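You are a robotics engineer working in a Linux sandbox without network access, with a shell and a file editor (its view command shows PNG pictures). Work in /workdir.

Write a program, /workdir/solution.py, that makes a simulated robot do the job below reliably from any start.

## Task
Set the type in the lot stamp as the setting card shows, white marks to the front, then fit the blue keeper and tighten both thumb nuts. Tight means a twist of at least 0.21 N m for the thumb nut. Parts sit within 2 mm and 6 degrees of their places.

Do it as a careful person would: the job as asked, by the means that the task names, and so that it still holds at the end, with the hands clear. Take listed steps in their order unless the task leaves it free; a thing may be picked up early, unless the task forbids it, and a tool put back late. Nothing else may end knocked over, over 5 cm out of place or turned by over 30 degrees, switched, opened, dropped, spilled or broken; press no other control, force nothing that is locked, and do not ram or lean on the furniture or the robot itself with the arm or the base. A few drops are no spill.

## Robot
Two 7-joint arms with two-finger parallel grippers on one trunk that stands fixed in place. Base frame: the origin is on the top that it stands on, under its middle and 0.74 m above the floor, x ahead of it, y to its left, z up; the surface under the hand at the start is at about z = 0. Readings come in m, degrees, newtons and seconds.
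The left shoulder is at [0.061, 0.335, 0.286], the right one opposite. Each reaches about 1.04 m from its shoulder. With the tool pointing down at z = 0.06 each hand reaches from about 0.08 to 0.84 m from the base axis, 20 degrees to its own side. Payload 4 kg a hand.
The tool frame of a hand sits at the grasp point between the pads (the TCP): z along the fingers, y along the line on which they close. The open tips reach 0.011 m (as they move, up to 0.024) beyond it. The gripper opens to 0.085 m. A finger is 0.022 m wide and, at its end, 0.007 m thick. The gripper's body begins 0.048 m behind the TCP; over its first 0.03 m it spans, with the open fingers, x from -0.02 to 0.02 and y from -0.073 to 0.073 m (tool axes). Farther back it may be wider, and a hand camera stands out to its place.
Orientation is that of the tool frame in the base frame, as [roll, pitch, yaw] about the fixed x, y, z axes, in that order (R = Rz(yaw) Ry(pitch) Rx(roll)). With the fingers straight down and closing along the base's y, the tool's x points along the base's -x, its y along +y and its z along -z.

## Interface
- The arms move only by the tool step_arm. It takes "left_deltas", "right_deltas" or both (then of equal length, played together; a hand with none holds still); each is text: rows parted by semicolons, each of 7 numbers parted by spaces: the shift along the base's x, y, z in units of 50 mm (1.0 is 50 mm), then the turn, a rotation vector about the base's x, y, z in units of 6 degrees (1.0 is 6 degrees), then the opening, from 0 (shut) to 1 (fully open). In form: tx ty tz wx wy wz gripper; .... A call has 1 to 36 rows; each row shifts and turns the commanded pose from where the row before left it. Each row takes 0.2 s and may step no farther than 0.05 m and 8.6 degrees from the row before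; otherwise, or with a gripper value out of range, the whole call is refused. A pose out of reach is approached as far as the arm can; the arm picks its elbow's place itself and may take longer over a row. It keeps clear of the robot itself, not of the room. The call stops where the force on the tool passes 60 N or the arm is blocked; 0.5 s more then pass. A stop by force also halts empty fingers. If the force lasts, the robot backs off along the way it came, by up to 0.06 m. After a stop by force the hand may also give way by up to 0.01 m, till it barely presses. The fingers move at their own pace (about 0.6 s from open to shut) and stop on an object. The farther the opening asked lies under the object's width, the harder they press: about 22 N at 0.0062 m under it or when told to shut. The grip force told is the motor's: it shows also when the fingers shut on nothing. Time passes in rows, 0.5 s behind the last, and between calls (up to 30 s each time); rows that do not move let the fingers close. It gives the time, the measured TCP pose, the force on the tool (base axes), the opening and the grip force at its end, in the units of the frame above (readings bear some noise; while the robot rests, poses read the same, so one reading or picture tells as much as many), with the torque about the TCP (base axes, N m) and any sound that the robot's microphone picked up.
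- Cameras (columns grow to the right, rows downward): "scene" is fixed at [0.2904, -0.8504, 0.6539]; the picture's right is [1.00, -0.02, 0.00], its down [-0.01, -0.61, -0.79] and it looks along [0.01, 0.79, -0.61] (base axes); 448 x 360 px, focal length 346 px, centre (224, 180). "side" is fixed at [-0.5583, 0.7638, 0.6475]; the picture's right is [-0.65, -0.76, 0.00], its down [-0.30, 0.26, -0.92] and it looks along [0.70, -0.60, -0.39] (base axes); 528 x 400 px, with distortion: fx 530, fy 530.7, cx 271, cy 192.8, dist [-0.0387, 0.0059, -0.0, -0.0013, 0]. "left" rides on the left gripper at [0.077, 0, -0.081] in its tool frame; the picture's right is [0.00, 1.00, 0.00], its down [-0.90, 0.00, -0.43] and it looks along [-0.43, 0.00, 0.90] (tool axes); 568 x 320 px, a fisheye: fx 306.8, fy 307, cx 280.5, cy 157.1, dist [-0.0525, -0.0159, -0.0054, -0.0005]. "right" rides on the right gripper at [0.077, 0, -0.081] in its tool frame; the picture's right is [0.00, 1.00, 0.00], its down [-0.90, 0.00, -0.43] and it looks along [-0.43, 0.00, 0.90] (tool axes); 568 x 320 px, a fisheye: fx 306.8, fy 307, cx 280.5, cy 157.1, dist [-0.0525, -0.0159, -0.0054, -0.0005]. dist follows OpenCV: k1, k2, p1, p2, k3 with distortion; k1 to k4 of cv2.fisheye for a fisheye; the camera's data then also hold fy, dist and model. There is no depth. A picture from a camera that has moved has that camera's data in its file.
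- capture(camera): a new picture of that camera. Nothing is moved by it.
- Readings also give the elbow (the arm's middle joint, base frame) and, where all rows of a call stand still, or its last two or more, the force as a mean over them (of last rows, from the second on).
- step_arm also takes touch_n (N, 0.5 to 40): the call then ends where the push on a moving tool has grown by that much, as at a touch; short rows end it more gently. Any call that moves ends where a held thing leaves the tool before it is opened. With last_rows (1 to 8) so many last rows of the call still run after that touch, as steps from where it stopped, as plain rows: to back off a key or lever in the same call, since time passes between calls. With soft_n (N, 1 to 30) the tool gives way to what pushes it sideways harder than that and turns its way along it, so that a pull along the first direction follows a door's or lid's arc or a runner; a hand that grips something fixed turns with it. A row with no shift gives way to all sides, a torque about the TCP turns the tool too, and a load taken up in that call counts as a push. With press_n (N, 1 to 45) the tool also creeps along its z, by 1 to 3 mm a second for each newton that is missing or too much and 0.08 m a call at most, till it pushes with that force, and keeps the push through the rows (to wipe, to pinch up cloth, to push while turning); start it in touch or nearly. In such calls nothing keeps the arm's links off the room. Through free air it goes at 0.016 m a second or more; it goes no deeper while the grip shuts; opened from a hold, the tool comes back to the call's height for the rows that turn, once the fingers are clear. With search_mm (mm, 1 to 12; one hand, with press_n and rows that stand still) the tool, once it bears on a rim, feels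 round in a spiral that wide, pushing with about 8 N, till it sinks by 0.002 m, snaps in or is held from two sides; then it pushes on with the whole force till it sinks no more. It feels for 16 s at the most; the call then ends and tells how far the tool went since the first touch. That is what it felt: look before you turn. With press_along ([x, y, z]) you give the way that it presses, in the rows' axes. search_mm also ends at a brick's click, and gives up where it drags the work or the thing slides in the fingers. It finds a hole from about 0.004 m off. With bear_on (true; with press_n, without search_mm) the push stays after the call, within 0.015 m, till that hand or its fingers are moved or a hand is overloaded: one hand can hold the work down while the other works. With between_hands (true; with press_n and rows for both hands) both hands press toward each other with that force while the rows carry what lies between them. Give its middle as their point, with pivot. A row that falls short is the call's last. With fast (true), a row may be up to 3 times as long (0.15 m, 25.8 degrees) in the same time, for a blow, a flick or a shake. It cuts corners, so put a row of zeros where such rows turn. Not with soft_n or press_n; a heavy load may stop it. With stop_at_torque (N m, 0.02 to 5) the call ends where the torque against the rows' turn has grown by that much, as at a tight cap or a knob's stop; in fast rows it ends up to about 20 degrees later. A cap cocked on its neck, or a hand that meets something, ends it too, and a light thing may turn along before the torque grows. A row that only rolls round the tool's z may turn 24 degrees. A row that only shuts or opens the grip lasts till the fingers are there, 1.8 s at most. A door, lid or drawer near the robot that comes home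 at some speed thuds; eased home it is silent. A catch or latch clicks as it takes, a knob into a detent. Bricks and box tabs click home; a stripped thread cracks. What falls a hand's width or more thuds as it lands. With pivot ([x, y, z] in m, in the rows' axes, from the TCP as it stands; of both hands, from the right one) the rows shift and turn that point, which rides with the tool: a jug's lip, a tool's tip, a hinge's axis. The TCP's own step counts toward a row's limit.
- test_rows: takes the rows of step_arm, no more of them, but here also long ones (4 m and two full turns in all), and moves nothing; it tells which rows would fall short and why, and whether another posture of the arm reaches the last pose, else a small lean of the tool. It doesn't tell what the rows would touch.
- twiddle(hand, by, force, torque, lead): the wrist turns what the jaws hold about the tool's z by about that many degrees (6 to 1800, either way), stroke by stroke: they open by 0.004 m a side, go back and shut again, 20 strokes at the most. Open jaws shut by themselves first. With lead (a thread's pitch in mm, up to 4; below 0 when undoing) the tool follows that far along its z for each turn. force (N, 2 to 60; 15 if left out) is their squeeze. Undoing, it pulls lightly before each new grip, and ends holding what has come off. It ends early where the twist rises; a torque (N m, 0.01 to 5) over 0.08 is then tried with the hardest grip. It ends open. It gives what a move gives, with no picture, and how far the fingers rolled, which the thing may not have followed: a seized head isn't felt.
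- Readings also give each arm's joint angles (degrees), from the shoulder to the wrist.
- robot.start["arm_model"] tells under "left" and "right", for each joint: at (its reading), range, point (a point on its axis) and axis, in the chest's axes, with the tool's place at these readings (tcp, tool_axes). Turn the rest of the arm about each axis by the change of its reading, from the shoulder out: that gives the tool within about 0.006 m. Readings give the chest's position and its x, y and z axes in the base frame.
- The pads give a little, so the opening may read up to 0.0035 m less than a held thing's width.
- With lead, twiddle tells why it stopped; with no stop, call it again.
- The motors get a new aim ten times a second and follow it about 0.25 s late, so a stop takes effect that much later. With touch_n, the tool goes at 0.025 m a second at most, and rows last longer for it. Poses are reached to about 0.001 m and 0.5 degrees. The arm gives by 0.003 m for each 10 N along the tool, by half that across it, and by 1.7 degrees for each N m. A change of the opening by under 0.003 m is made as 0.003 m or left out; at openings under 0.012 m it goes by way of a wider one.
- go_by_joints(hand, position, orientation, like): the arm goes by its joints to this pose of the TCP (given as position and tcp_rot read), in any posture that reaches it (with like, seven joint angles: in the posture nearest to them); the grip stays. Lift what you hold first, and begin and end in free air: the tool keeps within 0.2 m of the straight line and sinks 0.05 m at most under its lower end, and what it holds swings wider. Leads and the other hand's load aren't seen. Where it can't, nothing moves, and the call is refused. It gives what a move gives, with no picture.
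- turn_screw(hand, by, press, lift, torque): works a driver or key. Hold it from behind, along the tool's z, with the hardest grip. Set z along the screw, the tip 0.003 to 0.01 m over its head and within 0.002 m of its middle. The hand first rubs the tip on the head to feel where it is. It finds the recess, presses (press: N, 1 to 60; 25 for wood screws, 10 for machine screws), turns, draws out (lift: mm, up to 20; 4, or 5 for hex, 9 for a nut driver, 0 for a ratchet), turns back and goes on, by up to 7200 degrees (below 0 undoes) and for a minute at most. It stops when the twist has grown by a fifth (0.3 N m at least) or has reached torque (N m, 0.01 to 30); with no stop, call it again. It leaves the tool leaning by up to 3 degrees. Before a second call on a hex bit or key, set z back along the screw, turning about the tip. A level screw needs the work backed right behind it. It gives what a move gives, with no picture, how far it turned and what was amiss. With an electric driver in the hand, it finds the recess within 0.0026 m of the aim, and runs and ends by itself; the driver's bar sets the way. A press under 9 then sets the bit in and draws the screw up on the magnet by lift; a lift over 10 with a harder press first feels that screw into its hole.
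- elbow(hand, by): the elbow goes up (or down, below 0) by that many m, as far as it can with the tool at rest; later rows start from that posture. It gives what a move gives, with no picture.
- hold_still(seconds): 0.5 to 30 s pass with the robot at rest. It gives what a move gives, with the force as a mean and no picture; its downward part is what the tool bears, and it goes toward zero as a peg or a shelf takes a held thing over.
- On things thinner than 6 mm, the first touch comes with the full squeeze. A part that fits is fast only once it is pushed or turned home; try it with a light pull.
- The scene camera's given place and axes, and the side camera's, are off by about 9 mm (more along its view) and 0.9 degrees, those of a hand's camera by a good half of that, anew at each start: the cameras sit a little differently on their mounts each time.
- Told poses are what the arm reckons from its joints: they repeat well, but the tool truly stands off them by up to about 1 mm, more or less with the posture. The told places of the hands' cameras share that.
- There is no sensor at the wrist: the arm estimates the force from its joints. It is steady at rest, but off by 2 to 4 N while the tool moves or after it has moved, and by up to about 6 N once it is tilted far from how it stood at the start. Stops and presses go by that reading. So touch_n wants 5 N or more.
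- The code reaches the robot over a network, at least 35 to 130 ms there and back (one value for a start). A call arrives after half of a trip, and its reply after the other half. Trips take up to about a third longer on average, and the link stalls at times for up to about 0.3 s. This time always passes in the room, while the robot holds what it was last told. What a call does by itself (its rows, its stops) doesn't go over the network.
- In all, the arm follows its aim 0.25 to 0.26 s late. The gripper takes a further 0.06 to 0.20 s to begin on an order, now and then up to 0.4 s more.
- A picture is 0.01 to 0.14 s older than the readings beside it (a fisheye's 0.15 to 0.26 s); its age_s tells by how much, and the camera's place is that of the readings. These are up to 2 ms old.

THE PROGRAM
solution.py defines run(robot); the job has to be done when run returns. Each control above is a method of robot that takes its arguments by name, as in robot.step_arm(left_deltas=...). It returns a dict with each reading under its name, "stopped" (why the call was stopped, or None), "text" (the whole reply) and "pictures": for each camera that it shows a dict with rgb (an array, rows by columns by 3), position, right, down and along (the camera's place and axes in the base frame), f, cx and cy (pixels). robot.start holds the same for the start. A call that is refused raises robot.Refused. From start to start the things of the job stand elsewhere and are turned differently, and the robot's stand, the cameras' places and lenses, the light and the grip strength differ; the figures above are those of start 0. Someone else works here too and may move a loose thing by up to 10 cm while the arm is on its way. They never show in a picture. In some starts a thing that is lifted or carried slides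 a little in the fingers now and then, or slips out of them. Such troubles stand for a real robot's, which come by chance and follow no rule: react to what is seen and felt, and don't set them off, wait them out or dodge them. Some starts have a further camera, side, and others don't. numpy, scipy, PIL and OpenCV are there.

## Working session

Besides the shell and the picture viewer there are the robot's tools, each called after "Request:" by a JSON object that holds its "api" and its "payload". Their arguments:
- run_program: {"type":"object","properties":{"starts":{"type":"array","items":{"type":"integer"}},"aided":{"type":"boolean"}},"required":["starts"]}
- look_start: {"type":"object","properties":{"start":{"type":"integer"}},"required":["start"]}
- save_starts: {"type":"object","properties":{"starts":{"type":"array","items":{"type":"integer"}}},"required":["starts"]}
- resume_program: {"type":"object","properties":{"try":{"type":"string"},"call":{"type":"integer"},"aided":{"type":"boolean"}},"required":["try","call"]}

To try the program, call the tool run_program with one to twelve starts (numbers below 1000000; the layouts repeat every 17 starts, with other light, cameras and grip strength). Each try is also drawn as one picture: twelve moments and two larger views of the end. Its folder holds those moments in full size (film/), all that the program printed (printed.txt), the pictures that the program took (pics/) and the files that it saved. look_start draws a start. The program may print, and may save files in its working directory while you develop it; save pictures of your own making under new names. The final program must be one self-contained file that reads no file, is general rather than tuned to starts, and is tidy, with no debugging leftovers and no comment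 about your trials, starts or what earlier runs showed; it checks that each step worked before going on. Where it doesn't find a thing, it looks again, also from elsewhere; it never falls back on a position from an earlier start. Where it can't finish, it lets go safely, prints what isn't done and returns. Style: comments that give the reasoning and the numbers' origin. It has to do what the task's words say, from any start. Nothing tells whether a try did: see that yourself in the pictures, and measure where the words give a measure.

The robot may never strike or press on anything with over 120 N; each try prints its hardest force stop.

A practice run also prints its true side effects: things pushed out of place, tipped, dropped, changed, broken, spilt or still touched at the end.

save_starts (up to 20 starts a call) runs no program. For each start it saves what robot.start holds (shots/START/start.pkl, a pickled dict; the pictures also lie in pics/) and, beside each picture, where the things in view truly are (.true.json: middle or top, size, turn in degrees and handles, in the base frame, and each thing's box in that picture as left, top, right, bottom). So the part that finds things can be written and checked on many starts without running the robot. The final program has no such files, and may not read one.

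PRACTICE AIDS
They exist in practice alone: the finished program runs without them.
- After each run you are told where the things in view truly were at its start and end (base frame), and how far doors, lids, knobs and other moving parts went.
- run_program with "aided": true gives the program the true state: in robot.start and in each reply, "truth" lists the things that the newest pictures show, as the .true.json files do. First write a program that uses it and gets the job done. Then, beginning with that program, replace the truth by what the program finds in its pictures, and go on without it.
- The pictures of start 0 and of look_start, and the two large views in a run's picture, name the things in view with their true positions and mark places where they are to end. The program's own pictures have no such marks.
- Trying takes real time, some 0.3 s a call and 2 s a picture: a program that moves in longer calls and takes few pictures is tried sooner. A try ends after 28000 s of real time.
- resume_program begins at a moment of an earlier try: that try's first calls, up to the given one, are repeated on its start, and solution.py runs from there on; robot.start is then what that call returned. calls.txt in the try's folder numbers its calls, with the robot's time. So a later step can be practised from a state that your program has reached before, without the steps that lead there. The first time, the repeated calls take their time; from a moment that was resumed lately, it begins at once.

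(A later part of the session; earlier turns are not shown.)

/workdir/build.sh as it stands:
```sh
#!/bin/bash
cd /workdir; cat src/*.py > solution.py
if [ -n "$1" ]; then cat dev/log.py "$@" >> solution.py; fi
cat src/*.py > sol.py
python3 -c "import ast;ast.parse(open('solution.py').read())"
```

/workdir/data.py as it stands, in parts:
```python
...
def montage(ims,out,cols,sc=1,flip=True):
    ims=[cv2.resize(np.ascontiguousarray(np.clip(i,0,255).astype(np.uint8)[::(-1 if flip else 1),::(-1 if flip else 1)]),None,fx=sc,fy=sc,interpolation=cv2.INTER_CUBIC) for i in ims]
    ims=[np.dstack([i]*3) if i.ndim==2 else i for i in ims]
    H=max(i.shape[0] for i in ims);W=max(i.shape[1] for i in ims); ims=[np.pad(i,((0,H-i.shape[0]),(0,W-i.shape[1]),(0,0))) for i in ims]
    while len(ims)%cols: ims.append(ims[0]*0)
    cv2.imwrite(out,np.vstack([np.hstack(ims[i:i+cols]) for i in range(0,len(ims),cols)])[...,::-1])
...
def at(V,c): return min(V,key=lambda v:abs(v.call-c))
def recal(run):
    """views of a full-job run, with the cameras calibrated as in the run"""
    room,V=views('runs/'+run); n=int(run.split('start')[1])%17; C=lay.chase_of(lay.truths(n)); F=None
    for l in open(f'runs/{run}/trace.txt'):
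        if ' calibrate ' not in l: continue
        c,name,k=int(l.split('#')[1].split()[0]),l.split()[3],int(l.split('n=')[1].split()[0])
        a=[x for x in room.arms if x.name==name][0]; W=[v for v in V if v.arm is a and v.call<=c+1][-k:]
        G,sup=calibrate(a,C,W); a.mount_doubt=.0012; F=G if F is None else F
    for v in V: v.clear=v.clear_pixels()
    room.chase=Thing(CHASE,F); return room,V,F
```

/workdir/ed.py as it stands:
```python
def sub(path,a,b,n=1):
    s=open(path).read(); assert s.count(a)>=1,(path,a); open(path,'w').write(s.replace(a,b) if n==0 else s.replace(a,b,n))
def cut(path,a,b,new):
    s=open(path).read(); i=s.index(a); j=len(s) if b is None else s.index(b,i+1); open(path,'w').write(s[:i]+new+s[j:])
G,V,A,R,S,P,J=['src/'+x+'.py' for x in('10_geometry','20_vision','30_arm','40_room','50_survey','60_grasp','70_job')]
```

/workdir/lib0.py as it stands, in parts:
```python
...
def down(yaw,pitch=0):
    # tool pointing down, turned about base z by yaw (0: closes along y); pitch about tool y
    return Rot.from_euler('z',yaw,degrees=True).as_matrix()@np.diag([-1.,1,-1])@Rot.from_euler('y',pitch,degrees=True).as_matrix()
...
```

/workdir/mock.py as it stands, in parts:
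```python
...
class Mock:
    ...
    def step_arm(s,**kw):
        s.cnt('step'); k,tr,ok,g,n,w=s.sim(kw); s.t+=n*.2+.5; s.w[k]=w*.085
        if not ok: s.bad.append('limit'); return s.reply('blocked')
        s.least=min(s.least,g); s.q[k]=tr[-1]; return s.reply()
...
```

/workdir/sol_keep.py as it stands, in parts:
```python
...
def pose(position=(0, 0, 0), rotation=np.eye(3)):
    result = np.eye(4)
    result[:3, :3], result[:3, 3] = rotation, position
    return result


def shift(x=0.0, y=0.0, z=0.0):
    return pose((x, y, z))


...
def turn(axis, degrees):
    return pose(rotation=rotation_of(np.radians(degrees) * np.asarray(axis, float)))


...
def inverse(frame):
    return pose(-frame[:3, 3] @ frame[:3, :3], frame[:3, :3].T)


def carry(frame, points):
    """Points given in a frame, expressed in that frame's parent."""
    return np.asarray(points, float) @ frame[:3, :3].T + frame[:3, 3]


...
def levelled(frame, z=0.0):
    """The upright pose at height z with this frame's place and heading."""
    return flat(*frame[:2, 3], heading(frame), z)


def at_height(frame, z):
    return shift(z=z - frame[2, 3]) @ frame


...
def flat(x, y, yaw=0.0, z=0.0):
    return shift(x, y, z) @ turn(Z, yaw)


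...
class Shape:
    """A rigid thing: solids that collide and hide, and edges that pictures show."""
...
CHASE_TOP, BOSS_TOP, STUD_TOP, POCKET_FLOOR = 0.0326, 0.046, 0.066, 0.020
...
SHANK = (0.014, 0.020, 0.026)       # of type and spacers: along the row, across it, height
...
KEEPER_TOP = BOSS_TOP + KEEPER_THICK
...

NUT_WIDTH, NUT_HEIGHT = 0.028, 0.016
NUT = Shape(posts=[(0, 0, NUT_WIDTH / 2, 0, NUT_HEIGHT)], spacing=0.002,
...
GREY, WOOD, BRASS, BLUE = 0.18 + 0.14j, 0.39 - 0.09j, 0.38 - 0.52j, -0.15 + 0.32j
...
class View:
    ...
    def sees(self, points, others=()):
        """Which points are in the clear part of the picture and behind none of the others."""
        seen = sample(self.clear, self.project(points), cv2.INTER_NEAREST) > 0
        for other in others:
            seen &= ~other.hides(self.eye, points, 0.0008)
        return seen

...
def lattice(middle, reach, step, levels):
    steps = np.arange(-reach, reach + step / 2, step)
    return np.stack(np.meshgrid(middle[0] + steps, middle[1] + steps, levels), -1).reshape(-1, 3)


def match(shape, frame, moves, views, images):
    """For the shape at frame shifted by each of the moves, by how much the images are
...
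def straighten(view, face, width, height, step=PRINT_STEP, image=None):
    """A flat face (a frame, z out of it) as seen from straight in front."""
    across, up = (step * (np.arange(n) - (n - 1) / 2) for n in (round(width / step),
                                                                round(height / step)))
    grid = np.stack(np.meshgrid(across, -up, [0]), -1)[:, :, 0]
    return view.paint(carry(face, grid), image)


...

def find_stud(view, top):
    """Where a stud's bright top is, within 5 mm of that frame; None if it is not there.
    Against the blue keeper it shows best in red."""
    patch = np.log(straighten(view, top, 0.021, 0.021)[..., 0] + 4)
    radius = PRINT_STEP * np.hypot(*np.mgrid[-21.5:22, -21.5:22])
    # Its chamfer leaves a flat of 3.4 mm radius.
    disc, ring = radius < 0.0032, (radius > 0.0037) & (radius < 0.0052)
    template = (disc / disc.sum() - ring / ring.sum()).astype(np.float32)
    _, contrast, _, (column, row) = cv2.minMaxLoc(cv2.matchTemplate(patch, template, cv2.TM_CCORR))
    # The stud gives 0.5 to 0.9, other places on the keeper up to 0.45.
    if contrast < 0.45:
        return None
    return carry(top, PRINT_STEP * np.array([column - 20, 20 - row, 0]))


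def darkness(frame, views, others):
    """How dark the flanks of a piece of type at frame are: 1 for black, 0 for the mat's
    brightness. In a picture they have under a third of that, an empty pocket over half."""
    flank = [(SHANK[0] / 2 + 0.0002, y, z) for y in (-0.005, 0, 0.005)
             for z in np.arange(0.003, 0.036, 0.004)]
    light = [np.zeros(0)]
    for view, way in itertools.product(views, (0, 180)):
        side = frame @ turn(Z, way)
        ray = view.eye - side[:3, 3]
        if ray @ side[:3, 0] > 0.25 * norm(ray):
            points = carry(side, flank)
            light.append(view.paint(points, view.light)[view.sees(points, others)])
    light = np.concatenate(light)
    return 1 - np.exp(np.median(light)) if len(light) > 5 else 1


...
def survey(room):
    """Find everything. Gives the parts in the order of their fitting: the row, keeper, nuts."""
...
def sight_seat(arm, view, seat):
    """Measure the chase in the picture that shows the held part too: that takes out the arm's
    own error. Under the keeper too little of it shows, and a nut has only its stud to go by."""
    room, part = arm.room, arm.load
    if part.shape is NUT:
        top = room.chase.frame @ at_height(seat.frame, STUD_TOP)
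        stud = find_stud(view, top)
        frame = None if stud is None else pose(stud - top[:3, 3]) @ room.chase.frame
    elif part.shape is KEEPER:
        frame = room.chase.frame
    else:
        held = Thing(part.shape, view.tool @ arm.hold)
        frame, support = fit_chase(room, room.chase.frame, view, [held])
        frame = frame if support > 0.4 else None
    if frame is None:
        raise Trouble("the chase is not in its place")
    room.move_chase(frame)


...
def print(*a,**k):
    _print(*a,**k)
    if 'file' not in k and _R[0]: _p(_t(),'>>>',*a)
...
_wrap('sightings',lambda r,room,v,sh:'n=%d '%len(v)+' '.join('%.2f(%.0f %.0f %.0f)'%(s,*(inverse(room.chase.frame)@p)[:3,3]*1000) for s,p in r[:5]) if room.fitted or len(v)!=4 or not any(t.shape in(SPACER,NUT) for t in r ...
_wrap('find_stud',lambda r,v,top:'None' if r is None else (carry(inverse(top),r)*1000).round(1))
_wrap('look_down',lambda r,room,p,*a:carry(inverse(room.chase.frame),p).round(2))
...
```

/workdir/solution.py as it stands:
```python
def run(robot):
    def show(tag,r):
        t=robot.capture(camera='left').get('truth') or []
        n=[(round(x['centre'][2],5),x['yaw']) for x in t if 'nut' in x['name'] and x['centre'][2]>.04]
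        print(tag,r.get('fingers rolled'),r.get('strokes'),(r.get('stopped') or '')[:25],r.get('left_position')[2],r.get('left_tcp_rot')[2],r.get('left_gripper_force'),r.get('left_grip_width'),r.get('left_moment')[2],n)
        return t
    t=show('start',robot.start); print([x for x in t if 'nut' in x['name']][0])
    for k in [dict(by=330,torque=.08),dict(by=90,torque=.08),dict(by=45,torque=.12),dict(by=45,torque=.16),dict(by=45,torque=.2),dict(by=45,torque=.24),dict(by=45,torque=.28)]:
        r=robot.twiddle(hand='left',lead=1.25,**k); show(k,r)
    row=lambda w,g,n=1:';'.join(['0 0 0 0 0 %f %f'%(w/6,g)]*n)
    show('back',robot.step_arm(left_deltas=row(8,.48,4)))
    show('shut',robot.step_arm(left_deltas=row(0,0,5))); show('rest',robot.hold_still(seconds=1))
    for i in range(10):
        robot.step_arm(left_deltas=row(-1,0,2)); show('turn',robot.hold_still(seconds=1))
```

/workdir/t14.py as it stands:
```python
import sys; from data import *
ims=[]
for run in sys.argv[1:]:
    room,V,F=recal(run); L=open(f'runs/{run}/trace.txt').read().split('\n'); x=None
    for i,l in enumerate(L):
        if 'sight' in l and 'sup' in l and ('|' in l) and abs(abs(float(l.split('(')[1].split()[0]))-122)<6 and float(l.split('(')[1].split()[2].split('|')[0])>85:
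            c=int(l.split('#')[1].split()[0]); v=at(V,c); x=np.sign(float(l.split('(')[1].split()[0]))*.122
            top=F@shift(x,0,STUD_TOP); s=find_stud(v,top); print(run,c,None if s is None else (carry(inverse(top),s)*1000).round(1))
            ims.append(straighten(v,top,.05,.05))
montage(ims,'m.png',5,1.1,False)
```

```bash
cd /workdir && cp sol_keep.py solution.py; for r in 022 023 024 025; do echo == $r; cut -c1-210 runs/${r}_start2/printed.txt | grep -v "^ *[0-9.]* #" | head -24; done
```

```text
== 022
s 802.8 [0.375, 0.0928, 0.0877] [-180.0, 0.7, -51.7] [-1.7, 3.8, -0.1] [-0.49, -0.27, -0.02] 0.0412 0.0 None
grip 804.5 [0.375, 0.0927, 0.0877] [-180.0, 0.7, -51.7] [-1.9, 3.7, 0.7] [-0.62, -0.29, 0.07] 0.0267 43.5 None
hold 806.1 [0.375, 0.0928, 0.0877] [-180.0, 0.7, -51.7] [-2.6, 2.9, -0.7] [-0.29, -0.67, -0.01] 0.0267 44.1 None
0 807.2 [0.375, 0.0928, 0.0877] [-180.0, 0.7, -52.3] [-2.5, 3.4, 1.8] [-0.62, -0.18, 0.31] 0.0267 43.5 None
1 808.4 [0.375, 0.0928, 0.0877] [-180.0, 0.7, -53.3] [-1.6, 4.0, 1.0] [-0.71, 0.06, 0.29] 0.0273 43.5 None
2 809.6 [0.375, 0.0928, 0.0876] [-180.0, 0.7, -54.5] [-1.2, 5.1, 2.8] [-0.94, 0.04, 0.12] 0.0273 43.5 None
3 810.8 [0.3751, 0.0929, 0.0876] [179.9, 0.7, -55.3] [-1.5, 3.4, 3.3] [-0.55, -0.26, 0.22] 0.0273 43.6 None
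4 811.9 [0.375, 0.0929, 0.0876] [179.9, 0.7, -56.3] [0.5, 3.7, 1.2] [-0.46, -0.18, 0.07] 0.0273 43.8 None
5 813.1 [0.3751, 0.0929, 0.0876] [179.9, 0.7, -57.4] [-0.5, 4.3, 1.9] [-0.82, 0.04, 0.26] 0.0273 44.1 None
6 814.3 [0.375, 0.0929, 0.0876] [179.9, 0.8, -58.1] [-0.3, 4.3, 1.4] [-0.81, 0.1, 0.24] 0.0273 43.6 None
7 815.4 [0.375, 0.0929, 0.0876] [180.0, 0.8, -59.3] [0.1, 4.5, 1.3] [-0.77, 0.19, 0.26] 0.0273 43.8 None
8 816.6 [0.3751, 0.093, 0.0875] [179.9, 0.8, -60.3] [-0.6, 2.7, 2.5] [-0.47, -0.13, 0.39] 0.0273 43.8 None
9 817.8 [0.3751, 0.093, 0.0875] [179.9, 0.8, -61.4] [0.7, 3.6, 0.9] [-0.53, -0.15, 0.24] 0.0273 43.7 None
10 818.9 [0.3751, 0.093, 0.0875] [179.9, 0.8, -62.1] [0.5, 3.9, 0.8] [-0.58, -0.18, 0.21] 0.0273 43.9 None
11 820.1 [0.3751, 0.093, 0.0875] [-180.0, 0.8, -63.0] [1.0, 4.2, 0.5] [-0.65, 0.25, 0.25] 0.0273 43.5 None
12 821.3 [0.3751, 0.093, 0.0874] [179.9, 0.8, -64.2] [1.0, 4.1, 1.0] [-0.48, -0.02, 0.34] 0.0273 43.3 None
13 822.4 [0.3751, 0.093, 0.0874] [179.9, 0.8, -65.1] [0.3, 4.5, 1.0] [-0.66, 0.2, 0.28] 0.0273 43.9 None
0 823.6 [0.3751, 0.093, 0.0874] [180.0, 0.8, -65.0] [0.2, 4.5, 0.8] [-0.62, 0.15, 0.01] 0.0273 43.8 None
open 825.4 [0.3751, 0.093, 0.0874] [179.9, 0.8, -65.0] [-1.2, 4.4, 1.0] [-0.59, -0.14, -0.05] 0.0425 0.0 None
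time: 825.4
left_position: [0.1638, 0.7161, 0.3604]
left_tcp_rot: [-180.0, -0.3, -78.3]
left_force: [1.2, 0.7, -1.0]
left_mean force: [1.11, 0.63, -0.79]
== 023
[{'name': 'thumb nut', 'centre': [0.375, 0.092, 0.062], 'size': [0.028, 0.028, 0.016], 'yaw': -157.0, 'tilt': 0, 'foot_top_z': [0.054, 0.07]}, {'name': 'thumb nut', 'centre': [0.329, -0.236, 0.008], 'size': [0.
Traceback (most recent call last):
  File "solution.py", line 10, in run
    r=robot.step_arm(right_deltas=';'.join(['0 0 0 0 0 0 0']*4)); show('grip',r)
                                                                  ~~~~^^^^^^^^^^
  File "solution.py", line 8, in show
    print(t,r['right_tcp_rot'][2],M,r['right_grip_width'],r['stopped'] or '',r.get('sound',''),nut())
                                                                                               ~~~^^
  File "solution.py", line 5, in nut
    return [(t.get('turned',t.get('turn')),t['middle'][2]) for t in r['truth'] if 'nut' in t['name'] and t['middle'][2]>.03]+[(t.get('turned',t.get('turn'))) for t in r['truth'] if 'keeper' in t['name']]
                                                                                                         ~^^^^^^^^^^
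KeyError: 'middle'
== 024
grip -51.7 [-0.1, -0.07, 0.14, -0.01, -0.17] 0.0267   [(-157.0, 0.062), -90.0]
0 -56.2 [0.31, 0.19, 0.12, 0.05, 0.0] 0.0273   [(-160.0, 0.062), -90.0]
1 -61.2 [0.36, 0.08, -0.07, -0.08, 0.01] 0.0273   [(-164.0, 0.062), -90.0]
2 -65.8 [0.5, 0.07, 0.23, 0.25, 0.04] 0.0273   [(-167.0, 0.062), -90.0]
3 -70.8 [0.37, -0.04, 0.07, 0.21, 0.21] 0.0276   [(-168.0, 0.062), -90.0]
4 -76.2 [0.28, 0.02, 0.23, -0.21, 0.07] 0.0279   [(-169.0, 0.062), -90.0]
5 -81.7 [0.29, -0.13, 0.16, -0.2, 0.13] 0.0279   [(-169.0, 0.062), -90.0]
6 -86.7 [0.08, -0.27, -0.17, -0.25, -0.22] 0.0276   [(-169.0, 0.062), -90.0]
7 -91.5 [0.08, 0.04, -0.12, -0.19, -0.08] 0.0273   [(-169.0, 0.062), -90.0]
8 -95.9 [0.39, 0.28, 0.07, -0.06, -0.1] 0.0273   [(-169.0, 0.062), -90.0]
9 -101.0 [0.35, 0.1, -0.04, 0.17, 0.1] 0.0276   [(-170.0, 0.062), -90.0]
10 -106.3 [0.12, 0.14, 0.09, -0.27, -0.2] 0.0279   [(-170.0, 0.062), -90.0]
11 -111.3 [0.23, 0.21, -0.13, -0.04, 0.04] 0.0279   [(-171.0, 0.062), -90.0]
12 -116.4 [0.1, -0.15, -0.13, -0.05, -0.3] 0.0276   [(-171.0, 0.062), -90.0]
13 -121.6 [-0.05, -0.36, -0.03, -0.41, -0.05] 0.0276   [(-170.0, 0.062), -90.0]
14 -126.3 [0.4, 0.05, 0.22, 0.03, -0.01] 0.0273   [(-171.0, 0.062), -90.0]
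15 -130.8 [0.57, 0.26, 0.18, 0.33, 0.39] 0.0276   [(-172.0, 0.062), -90.0]
16 -136.1 [0.45, 0.15, 0.17, 0.18, 0.31] 0.0276   [(-172.0, 0.062), -90.0]
17 -141.3 [0.23, -0.05, 0.1, 0.16, 0.09] 0.0279   [(-172.0, 0.062), -90.0]
open -142.1 [-0.1, -0.11, -0.1, -0.11, -0.1] 0.0428   [(-172.0, 0.062), -90.0]
== 025
0.1 814.1 -51.8 [0.3752, 0.0924, 0.0876] 0.0 2 the twist at the wrist rose to the torque asked for [] [(-157.0, 0.062), (-90.0, [0.375, -0.03, 0.05])]
0.15 825.2 -52.9 [0.3752, 0.0924, 0.0874] 0.0 2 the twist at the wrist rose to the torque asked for [] [(-158.0, 0.062), (-90.0, [0.375, -0.03, 0.05])]
0.2 836.3 -53.6 [0.3752, 0.0925, 0.0871] 0.0 2 the twist at the wrist rose to the torque asked for [] [(-159.0, 0.062), (-90.0, [0.375, -0.03, 0.05])]
0.25 847.8 -54.6 [0.375, 0.0928, 0.0869] 0.0 2 the twist at the wrist rose to the torque asked for [] [(-160.0, 0.062), (-90.0, [0.375, -0.03, 0.05])]
0.3 859.2 -55.6 [0.3749, 0.093, 0.0867] 0.0 2 the twist at the wrist rose to the torque asked for [] [(-161.0, 0.062), (-90.0, [0.375, -0.03, 0.05])]
0.3 870.8 -57.9 [0.3748, 0.0932, 0.0866] 1.0 2 the twist at the wrist rose to the torque asked for [] [(-163.0, 0.062), (-90.0, [0.375, -0.03, 0.05])]
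0.35 882.3 -61.0 [0.3747, 0.0933, 0.0865] 1.0 2 the twist at the wrist rose to the torque asked for [] [(-166.0, 0.062), (-90.0, [0.375, -0.03, 0.05])]
0.4 893.9 -64.2 [0.3746, 0.0933, 0.0862] 1.0 2 the twist at the wrist rose to the torque asked for [] [(-168.0, 0.062), (-90.0, [0.375, -0.03, 0.05])]
0.4 905.6 -68.0 [0.3745, 0.0941, 0.0863] 1.0 2 the twist at the wrist rose to the torque asked for [] [(-168.0, 0.062), (-90.0, [0.375, -0.03, 0.05])]
0.5 921.6 -97.0 [0.3757, 0.0923, 0.0857] 90.0 2 None [] [(-169.0, 0.062), (-90.0, [0.375, -0.03, 0.05])]
0.6 933.2 -98.8 [0.3754, 0.0924, 0.0856] 1.0 2 the twist at the wrist rose to the torque asked for [] [(-169.0, 0.062), (-90.0, [0.375, -0.03, 0.05])]
0.7 947.3 -128.5 [0.3753, 0.0919, 0.0859] 90.0 2 None [] [(-170.0, 0.062), (-90.0, [0.374, -0.03, 0.05])]
0.8 968.7 -97.6 [0.3757, 0.0919, 0.0855] 90.0 2 None [] [(-171.0, 0.062), (-90.0, [0.375, -0.03, 0.05])]
1.0 982.8 -127.0 [0.3757, 0.0928, 0.0857] 90.0 2 None [] [(-171.0, 0.062), (-90.0, [0.374, -0.03, 0.05])]
1.3 1003.3 -96.1 [0.3753, 0.0919, 0.0863] 90.0 2 None [] [(-172.0, 0.062), (-90.0, [0.374, -0.03, 0.05])]
```

```bash
cd /workdir && cat > solution.py <<'EOF'
def run(robot):
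    def show(tag,r):
        t=robot.capture(camera='left').get('truth') or []
        n=[x['yaw'] for x in t if ('nut' in x['name'] or 'keeper' in x['name']) and x['centre'][2]>.04]
        print(tag,r.get('fingers rolled'),(r.get('stopped') or '')[:25],r.get('left_position')[2],r.get('left_tcp_rot')[2],r['left_joint angles'][6],r.get('left_grip_width'),r.get('left_moment')[2],n)
    row=lambda w,g,n=1:';'.join(['0 0 0 0 0 %f %f'%(w/6,g)]*n)
    show('tw',robot.twiddle(hand='left',lead=1.25,by=240,torque=.3))
    for w,n,fast in [(3,12,0)]*2+[(8,6,0)]*2+[(23,2,0)]*3+[(25,2,1)]*2+[(50,1,1)]*2:
        robot.step_arm(left_deltas=row(0,.48,3)+';'+row(w*n/6,.48,6) if w*n/6<8.5 else row(0,.48,3)+';'+row(w*n/7,.48,7))
        robot.step_arm(left_deltas=row(0,0,4))
        try: show((w,n,fast),robot.step_arm(left_deltas=row(-w,0,n),**({'fast':True} if fast else {})))
        except robot.Refused as e: print(e)
EOF
```

```text
(no output)
```

Request:
{"api": "resume_program", "payload": {"try": "031_start0", "call": 633, "aided": true}}

```text
start 0: the program ran to its end; ended at 1228 s after 44 calls; force stops 0; side effects: ls nut1 is still touched; picture: runs/034_start0/film.png
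truly, at the start (base frame, m): letter p type middle [0.405, -0.288, 0.027], turned -90.0 degrees; figure seven type middle [0.405, 0.354, 0.027], turned -90.0 degrees; brass spacer middle [0.363, -0.493, 0.017], turned 179.0 degrees; figure two type middle [0.295, 0.312, 0.027], turned -90.0 degrees; figure five type middle [0.295, 0.186, 0.027], turned -90.0 degrees; figure four type middle [0.295, 0.228, 0.027], turned -90.0 degrees; figure three type middle [0.295, 0.27, 0.027], turned -90.0 degrees; brass spacer middle [0.261, -0.003, 0.017], turned 4.0 degrees; letter g type middle [0.405, 0.228, 0.027], turned -90.0 degrees; letter r type middle [0.405, -0.33, 0.027], turned -90.0 degrees; letter k type middle [0.405, -0.246, 0.027], turned -90.0 degrees; figure one type middle [0.295, 0.354, 0.027], turned -90.0 degrees; keeper plate middle [0.19, -0.144, 0.004], turned 82.0 degrees; thumb nut middle [0.281, -0.24, 0.008], turned -113.0 degrees; thumb nut middle [0.285, -0.316, 0.008], turned -78.0 degrees; letter j type middle [0.405, 0.186, 0.027], turned -90.0 degrees
truly, at the end (base frame, m): letter p type middle [0.375, -0.123, 0.039], turned -90.0 degrees; figure seven type middle [0.375, -0.106, 0.039], turned -90.0 degrees; brass spacer middle [0.375, -0.089, 0.037], turned 91.0 degrees; figure two type middle [0.375, -0.072, 0.039], turned -90.0 degrees; figure five type middle [0.375, -0.055, 0.039], turned -90.0 degrees; figure four type middle [0.375, -0.038, 0.039], turned -90.0 degrees; figure three type middle [0.375, -0.021, 0.039], turned -89.0 degrees; brass spacer middle [0.375, -0.004, 0.037], turned -90.0 degrees; letter g type middle [0.375, 0.013, 0.039], turned -90.0 degrees; letter r type middle [0.375, 0.03, 0.039], turned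 -90.0 degrees; letter k type middle [0.375, 0.047, 0.039], turned -90.0 degrees; figure one type middle [0.375, 0.064, 0.039], turned -90.0 degrees; keeper plate middle [0.375, -0.029, 0.05], turned -90.0 degrees; thumb nut middle [0.281, -0.24, 0.008], turned -113.0 degrees; thumb nut middle [0.374, 0.092, 0.062], turned 172.0 degrees; letter j type middle [0.405, 0.186, 0.027], turned -90.0 degrees
tw 240.0  0.0862 -174.5 98.2 0.0415 -0.12 [-90.0, 174.0]
(3, 12, 0) None  0.0865 -174.0 97.7 0.0271 0.23 [-90.0, 174.0]
(3, 12, 0) None  0.0865 -173.9 97.9 0.0271 0.18 [-90.0, 173.0]
(8, 6, 0) None  0.0869 -173.8 97.8 0.0271 0.19 [-90.0, 173.0]
(8, 6, 0) None  0.087 -174.2 97.8 0.0271 0.0 [-90.0, 173.0]
(23, 2, 0) None  0.0873 -174.1 83.8 0.0271 0.22 [-90.0, 172.0]
(23, 2, 0) None  0.0879 -174.1 73.9 0.0271 0.0 [-90.0, 172.0]
(23, 2, 0) None  0.087 -174.0 73.0 0.0271 0.12 [-90.0, 172.0]
(25, 2, 1) None  0.0871 -174.4 71.2 0.0271 0.21 [-90.0, 172.0]
(25, 2, 1) None  0.0869 -174.3 70.6 0.0271 0.04 [-90.0, 171.0]
row 1 steps farther than a row can; nothing moved
row 1 steps farther than a row can; nothing moved
```

```bash
cd /workdir && cp sol_keep.py solution.py
cat > e.py <<'EOF'
from ed import *
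sub(G,"NUT_WIDTH, NUT_HEIGHT = 0.028",'''# What shows of a stud once the keeper is on: its end, and the hole that it comes out of.
STUD_END = Shape(posts=[(0, 0, 0.004, KEEPER_TOP, STUD_TOP - 0.0004),
                        (0, 0, 0.005, KEEPER_TOP, KEEPER_TOP)])

NUT_WIDTH, NUT_HEIGHT = 0.028''')
cut(V,"def find_stud(","def darkness",'''def find_stud(view, frame):
    """How far a stud is from where a frame under it says; None if that is over 7 mm.
    Its whole outline against the blue keeper counts, since its top may look like its side."""
    moves = lattice((0, 0), 0.007, 0.00025, [0])
    not_blue = np.clip(1 - (view.tint / BLUE).real, 0, 1).astype(np.float32)
    cover = match(STUD_END, frame, moves, [view], [not_blue])
    # It shows as much as a square of 10 mm would.
    return moves[cover.argmax()] if cover.max() > 0.005 else None


''')
sub(J,'''        top = room.chase.frame @ at_height(seat.frame, STUD_TOP)
        stud = find_stud(view, top)
        frame = None if stud is None else pose(stud - top[:3, 3]) @ room.chase.frame
''','''        offset = find_stud(view, room.chase.frame @ levelled(seat.frame))
        frame = None if offset is None else pose(offset) @ room.chase.frame
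''')
sub('dev/trace.py',"(carry(inverse(top),r)*1000).round(1)","(r@top[:3,:3]*1000).round(1)")
EOF
python3 e.py; ./build.sh dev/trace.py
sed -i 's/top=F@shift(x,0,STUD_TOP); s=find_stud(v,top); print.*/top=F@shift(x,0,STUD_TOP); fr=F@shift(x); s=find_stud(v,fr); nb=np.clip(1-(v.tint\/BLUE).real,0,1).astype(np.float32); cv=lambda f:match(STUD_END,f,lattice((0,0),.007,.00025,[0]),[v],[nb]).max()*1000; print(run,c,None if s is None else (s@F[:3,:3]*1000).round(1),round(cv(fr),1),[round(cv(fr@shift(a,b)),1) for a,b in((0,.014),(0,-.014),(.016,0),(-.016,0))])/' t14.py; python3 t14.py 029_start5 029_start8 030_start11 031_start0 031_start11
cat > t13.py <<'EOF'
import sys,re; from data import *
def side(frame,view):
    face=frame@shift(0,-SHANK[1]/2,0.019)@turn(X,90); ray=view.eye-face[:3,3]; sq=ray@face[:3,2]/norm(ray)
    if sq<.2 or not view.sees(carry(face,.005*np.array([X,-X,Y,-Y]))).all(): return None
    L=straighten(view,face,.009,.010,image=view.light)
    return sq,norm(ray),np.diff(np.percentile(L,(10,95)))[0],straighten(view,face,.02,.03)
ims=[]
for run,calls,fr in [('031_start3',(207,216),flat(.2015,-.0796,180)),('031_start3',(275,292),flat(.0547,.0495,1.4))]+[(r,(45,95),shift(x,y,.008)) for r in('031_start0','031_start11','029_start8') for x,y in((-.384,-.08),(.3,.03))]:
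    room,V,F=recal(run)
    for v in V:
        if calls[0]<=v.call<=calls[1] and norm(v.eye-(F@fr)[:3,3])<.3:
            for way in(0,180):
                r=side(F@fr@turn(Z,way),v)
                if r: print(run,v.call,way,np.round(r[:3],2)); ims.append(r[3])
montage(ims,'m.png',12,1,False)
EOF
sed -i 's/^def recal(run):/import functools\n@functools.cache\ndef recal(run):/' data.py; python3 t13.py
```

```text
029_start5 509 None 4.0 [np.float64(0.2), np.float64(0.5), np.float64(1.8), np.float64(2.0)]
029_start5 550 [0.  0.5 0. ] 5.5 [np.float64(0.0), np.float64(0.7), np.float64(0.7), np.float64(2.6)]
029_start8 468 None 4.0 [np.float64(0.1), np.float64(0.6), np.float64(1.4), np.float64(2.0)]
029_start8 509 [ 0.  -0.5  0. ] 5.4 [np.float64(0.0), np.float64(0.2), np.float64(0.5), np.float64(2.5)]
030_start11 704 [-0.  0.  0.] 5.8 [np.float64(0.0), np.float64(-0.0), np.float64(1.3), np.float64(2.3)]
030_start11 747 [ 1.7 -0.5  0. ] 5.0 [np.float64(-0.0), np.float64(0.2), np.float64(0.9), np.float64(2.3)]
030_start11 785 [ 0.5 -0.5  0. ] 5.6 [np.float64(-0.0), np.float64(0.2), np.float64(0.6), np.float64(2.4)]
031_start0 617 None 5.0 [np.float64(0.5), np.float64(0.0), np.float64(1.0), np.float64(2.6)]
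031_start0 671 None 4.8 [np.float64(1.1), np.float64(-0.0), np.float64(0.7), np.float64(2.5)]
031_start11 684 None 4.8 [np.float64(-0.1), np.float64(0.0), np.float64(1.2), np.float64(2.0)]
031_start11 745 None 4.7 [np.float64(-0.0), np.float64(-0.0), np.float64(0.9), np.float64(2.4)]
031_start3 211 0 [0.66 0.2  1.25]
031_start3 215 180 [0.28 0.2  0.07]
031_start3 283 0 [0.33 0.22 0.65]
031_start3 287 180 [0.28 0.2  0.23]
031_start3 291 0 [0.67 0.2  0.83]
031_start0 65 0 [0.44 0.21 1.06]
031_start0 47 0 [0.48 0.19 0.8 ]
031_start0 82 0 [0.46 0.23 0.77]
031_start0 88 0 [0.69 0.27 0.78]
031_start0 93 0 [0.5  0.23 0.64]
031_start11 75 0 [0.59 0.21 1.2 ]
031_start11 65 0 [0.47 0.2  0.79]
029_start8 56 0 [0.41 0.21 1.02]
029_start8 46 0 [0.45 0.19 0.88]
029_start8 74 0 [0.4  0.21 0.66]
029_start8 80 0 [0.6  0.25 0.67]
029_start8 85 0 [0.6  0.25 0.69]
029_start8 90 0 [0.63 0.27 0.66]
```

View /workdir/m.png

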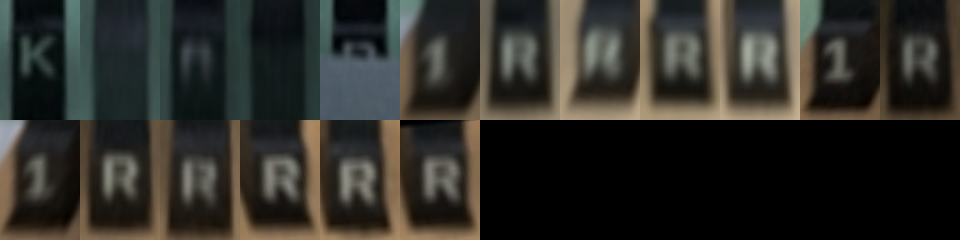

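```bash
cd /workdir && ls && wc -l src/*
```

```text
build.sh
d1.txt
d2.txt
data.py
dev
drops.py
dry.py
dump.py
dump2.py
e.py
ed.py
fitchase.py
geo.py
he_left0.npy
kin.py
lay.py
lg.py
lg2.py
lib0.py
m.png
m1.py
m2.png
m2.py
mock.py
pics
runs
shots
show.py
sol.py
sol_keep.py
solution.py
src
src_bak1
start0
t1.py
t10.py
t11.py
t12.py
t13.py
t14.py
t2.py
t3.py
t4.py
t5.py
t6.py
t7.py
t8.py
t9.py
tr.py
    16 src/00_head.py
   343 src/10_geometry.py
   467 src/20_vision.py
   357 src/30_arm.py
    82 src/40_room.py
   294 src/50_survey.py
   195 src/60_grasp.py
   445 src/70_job.py
  2199 total
```

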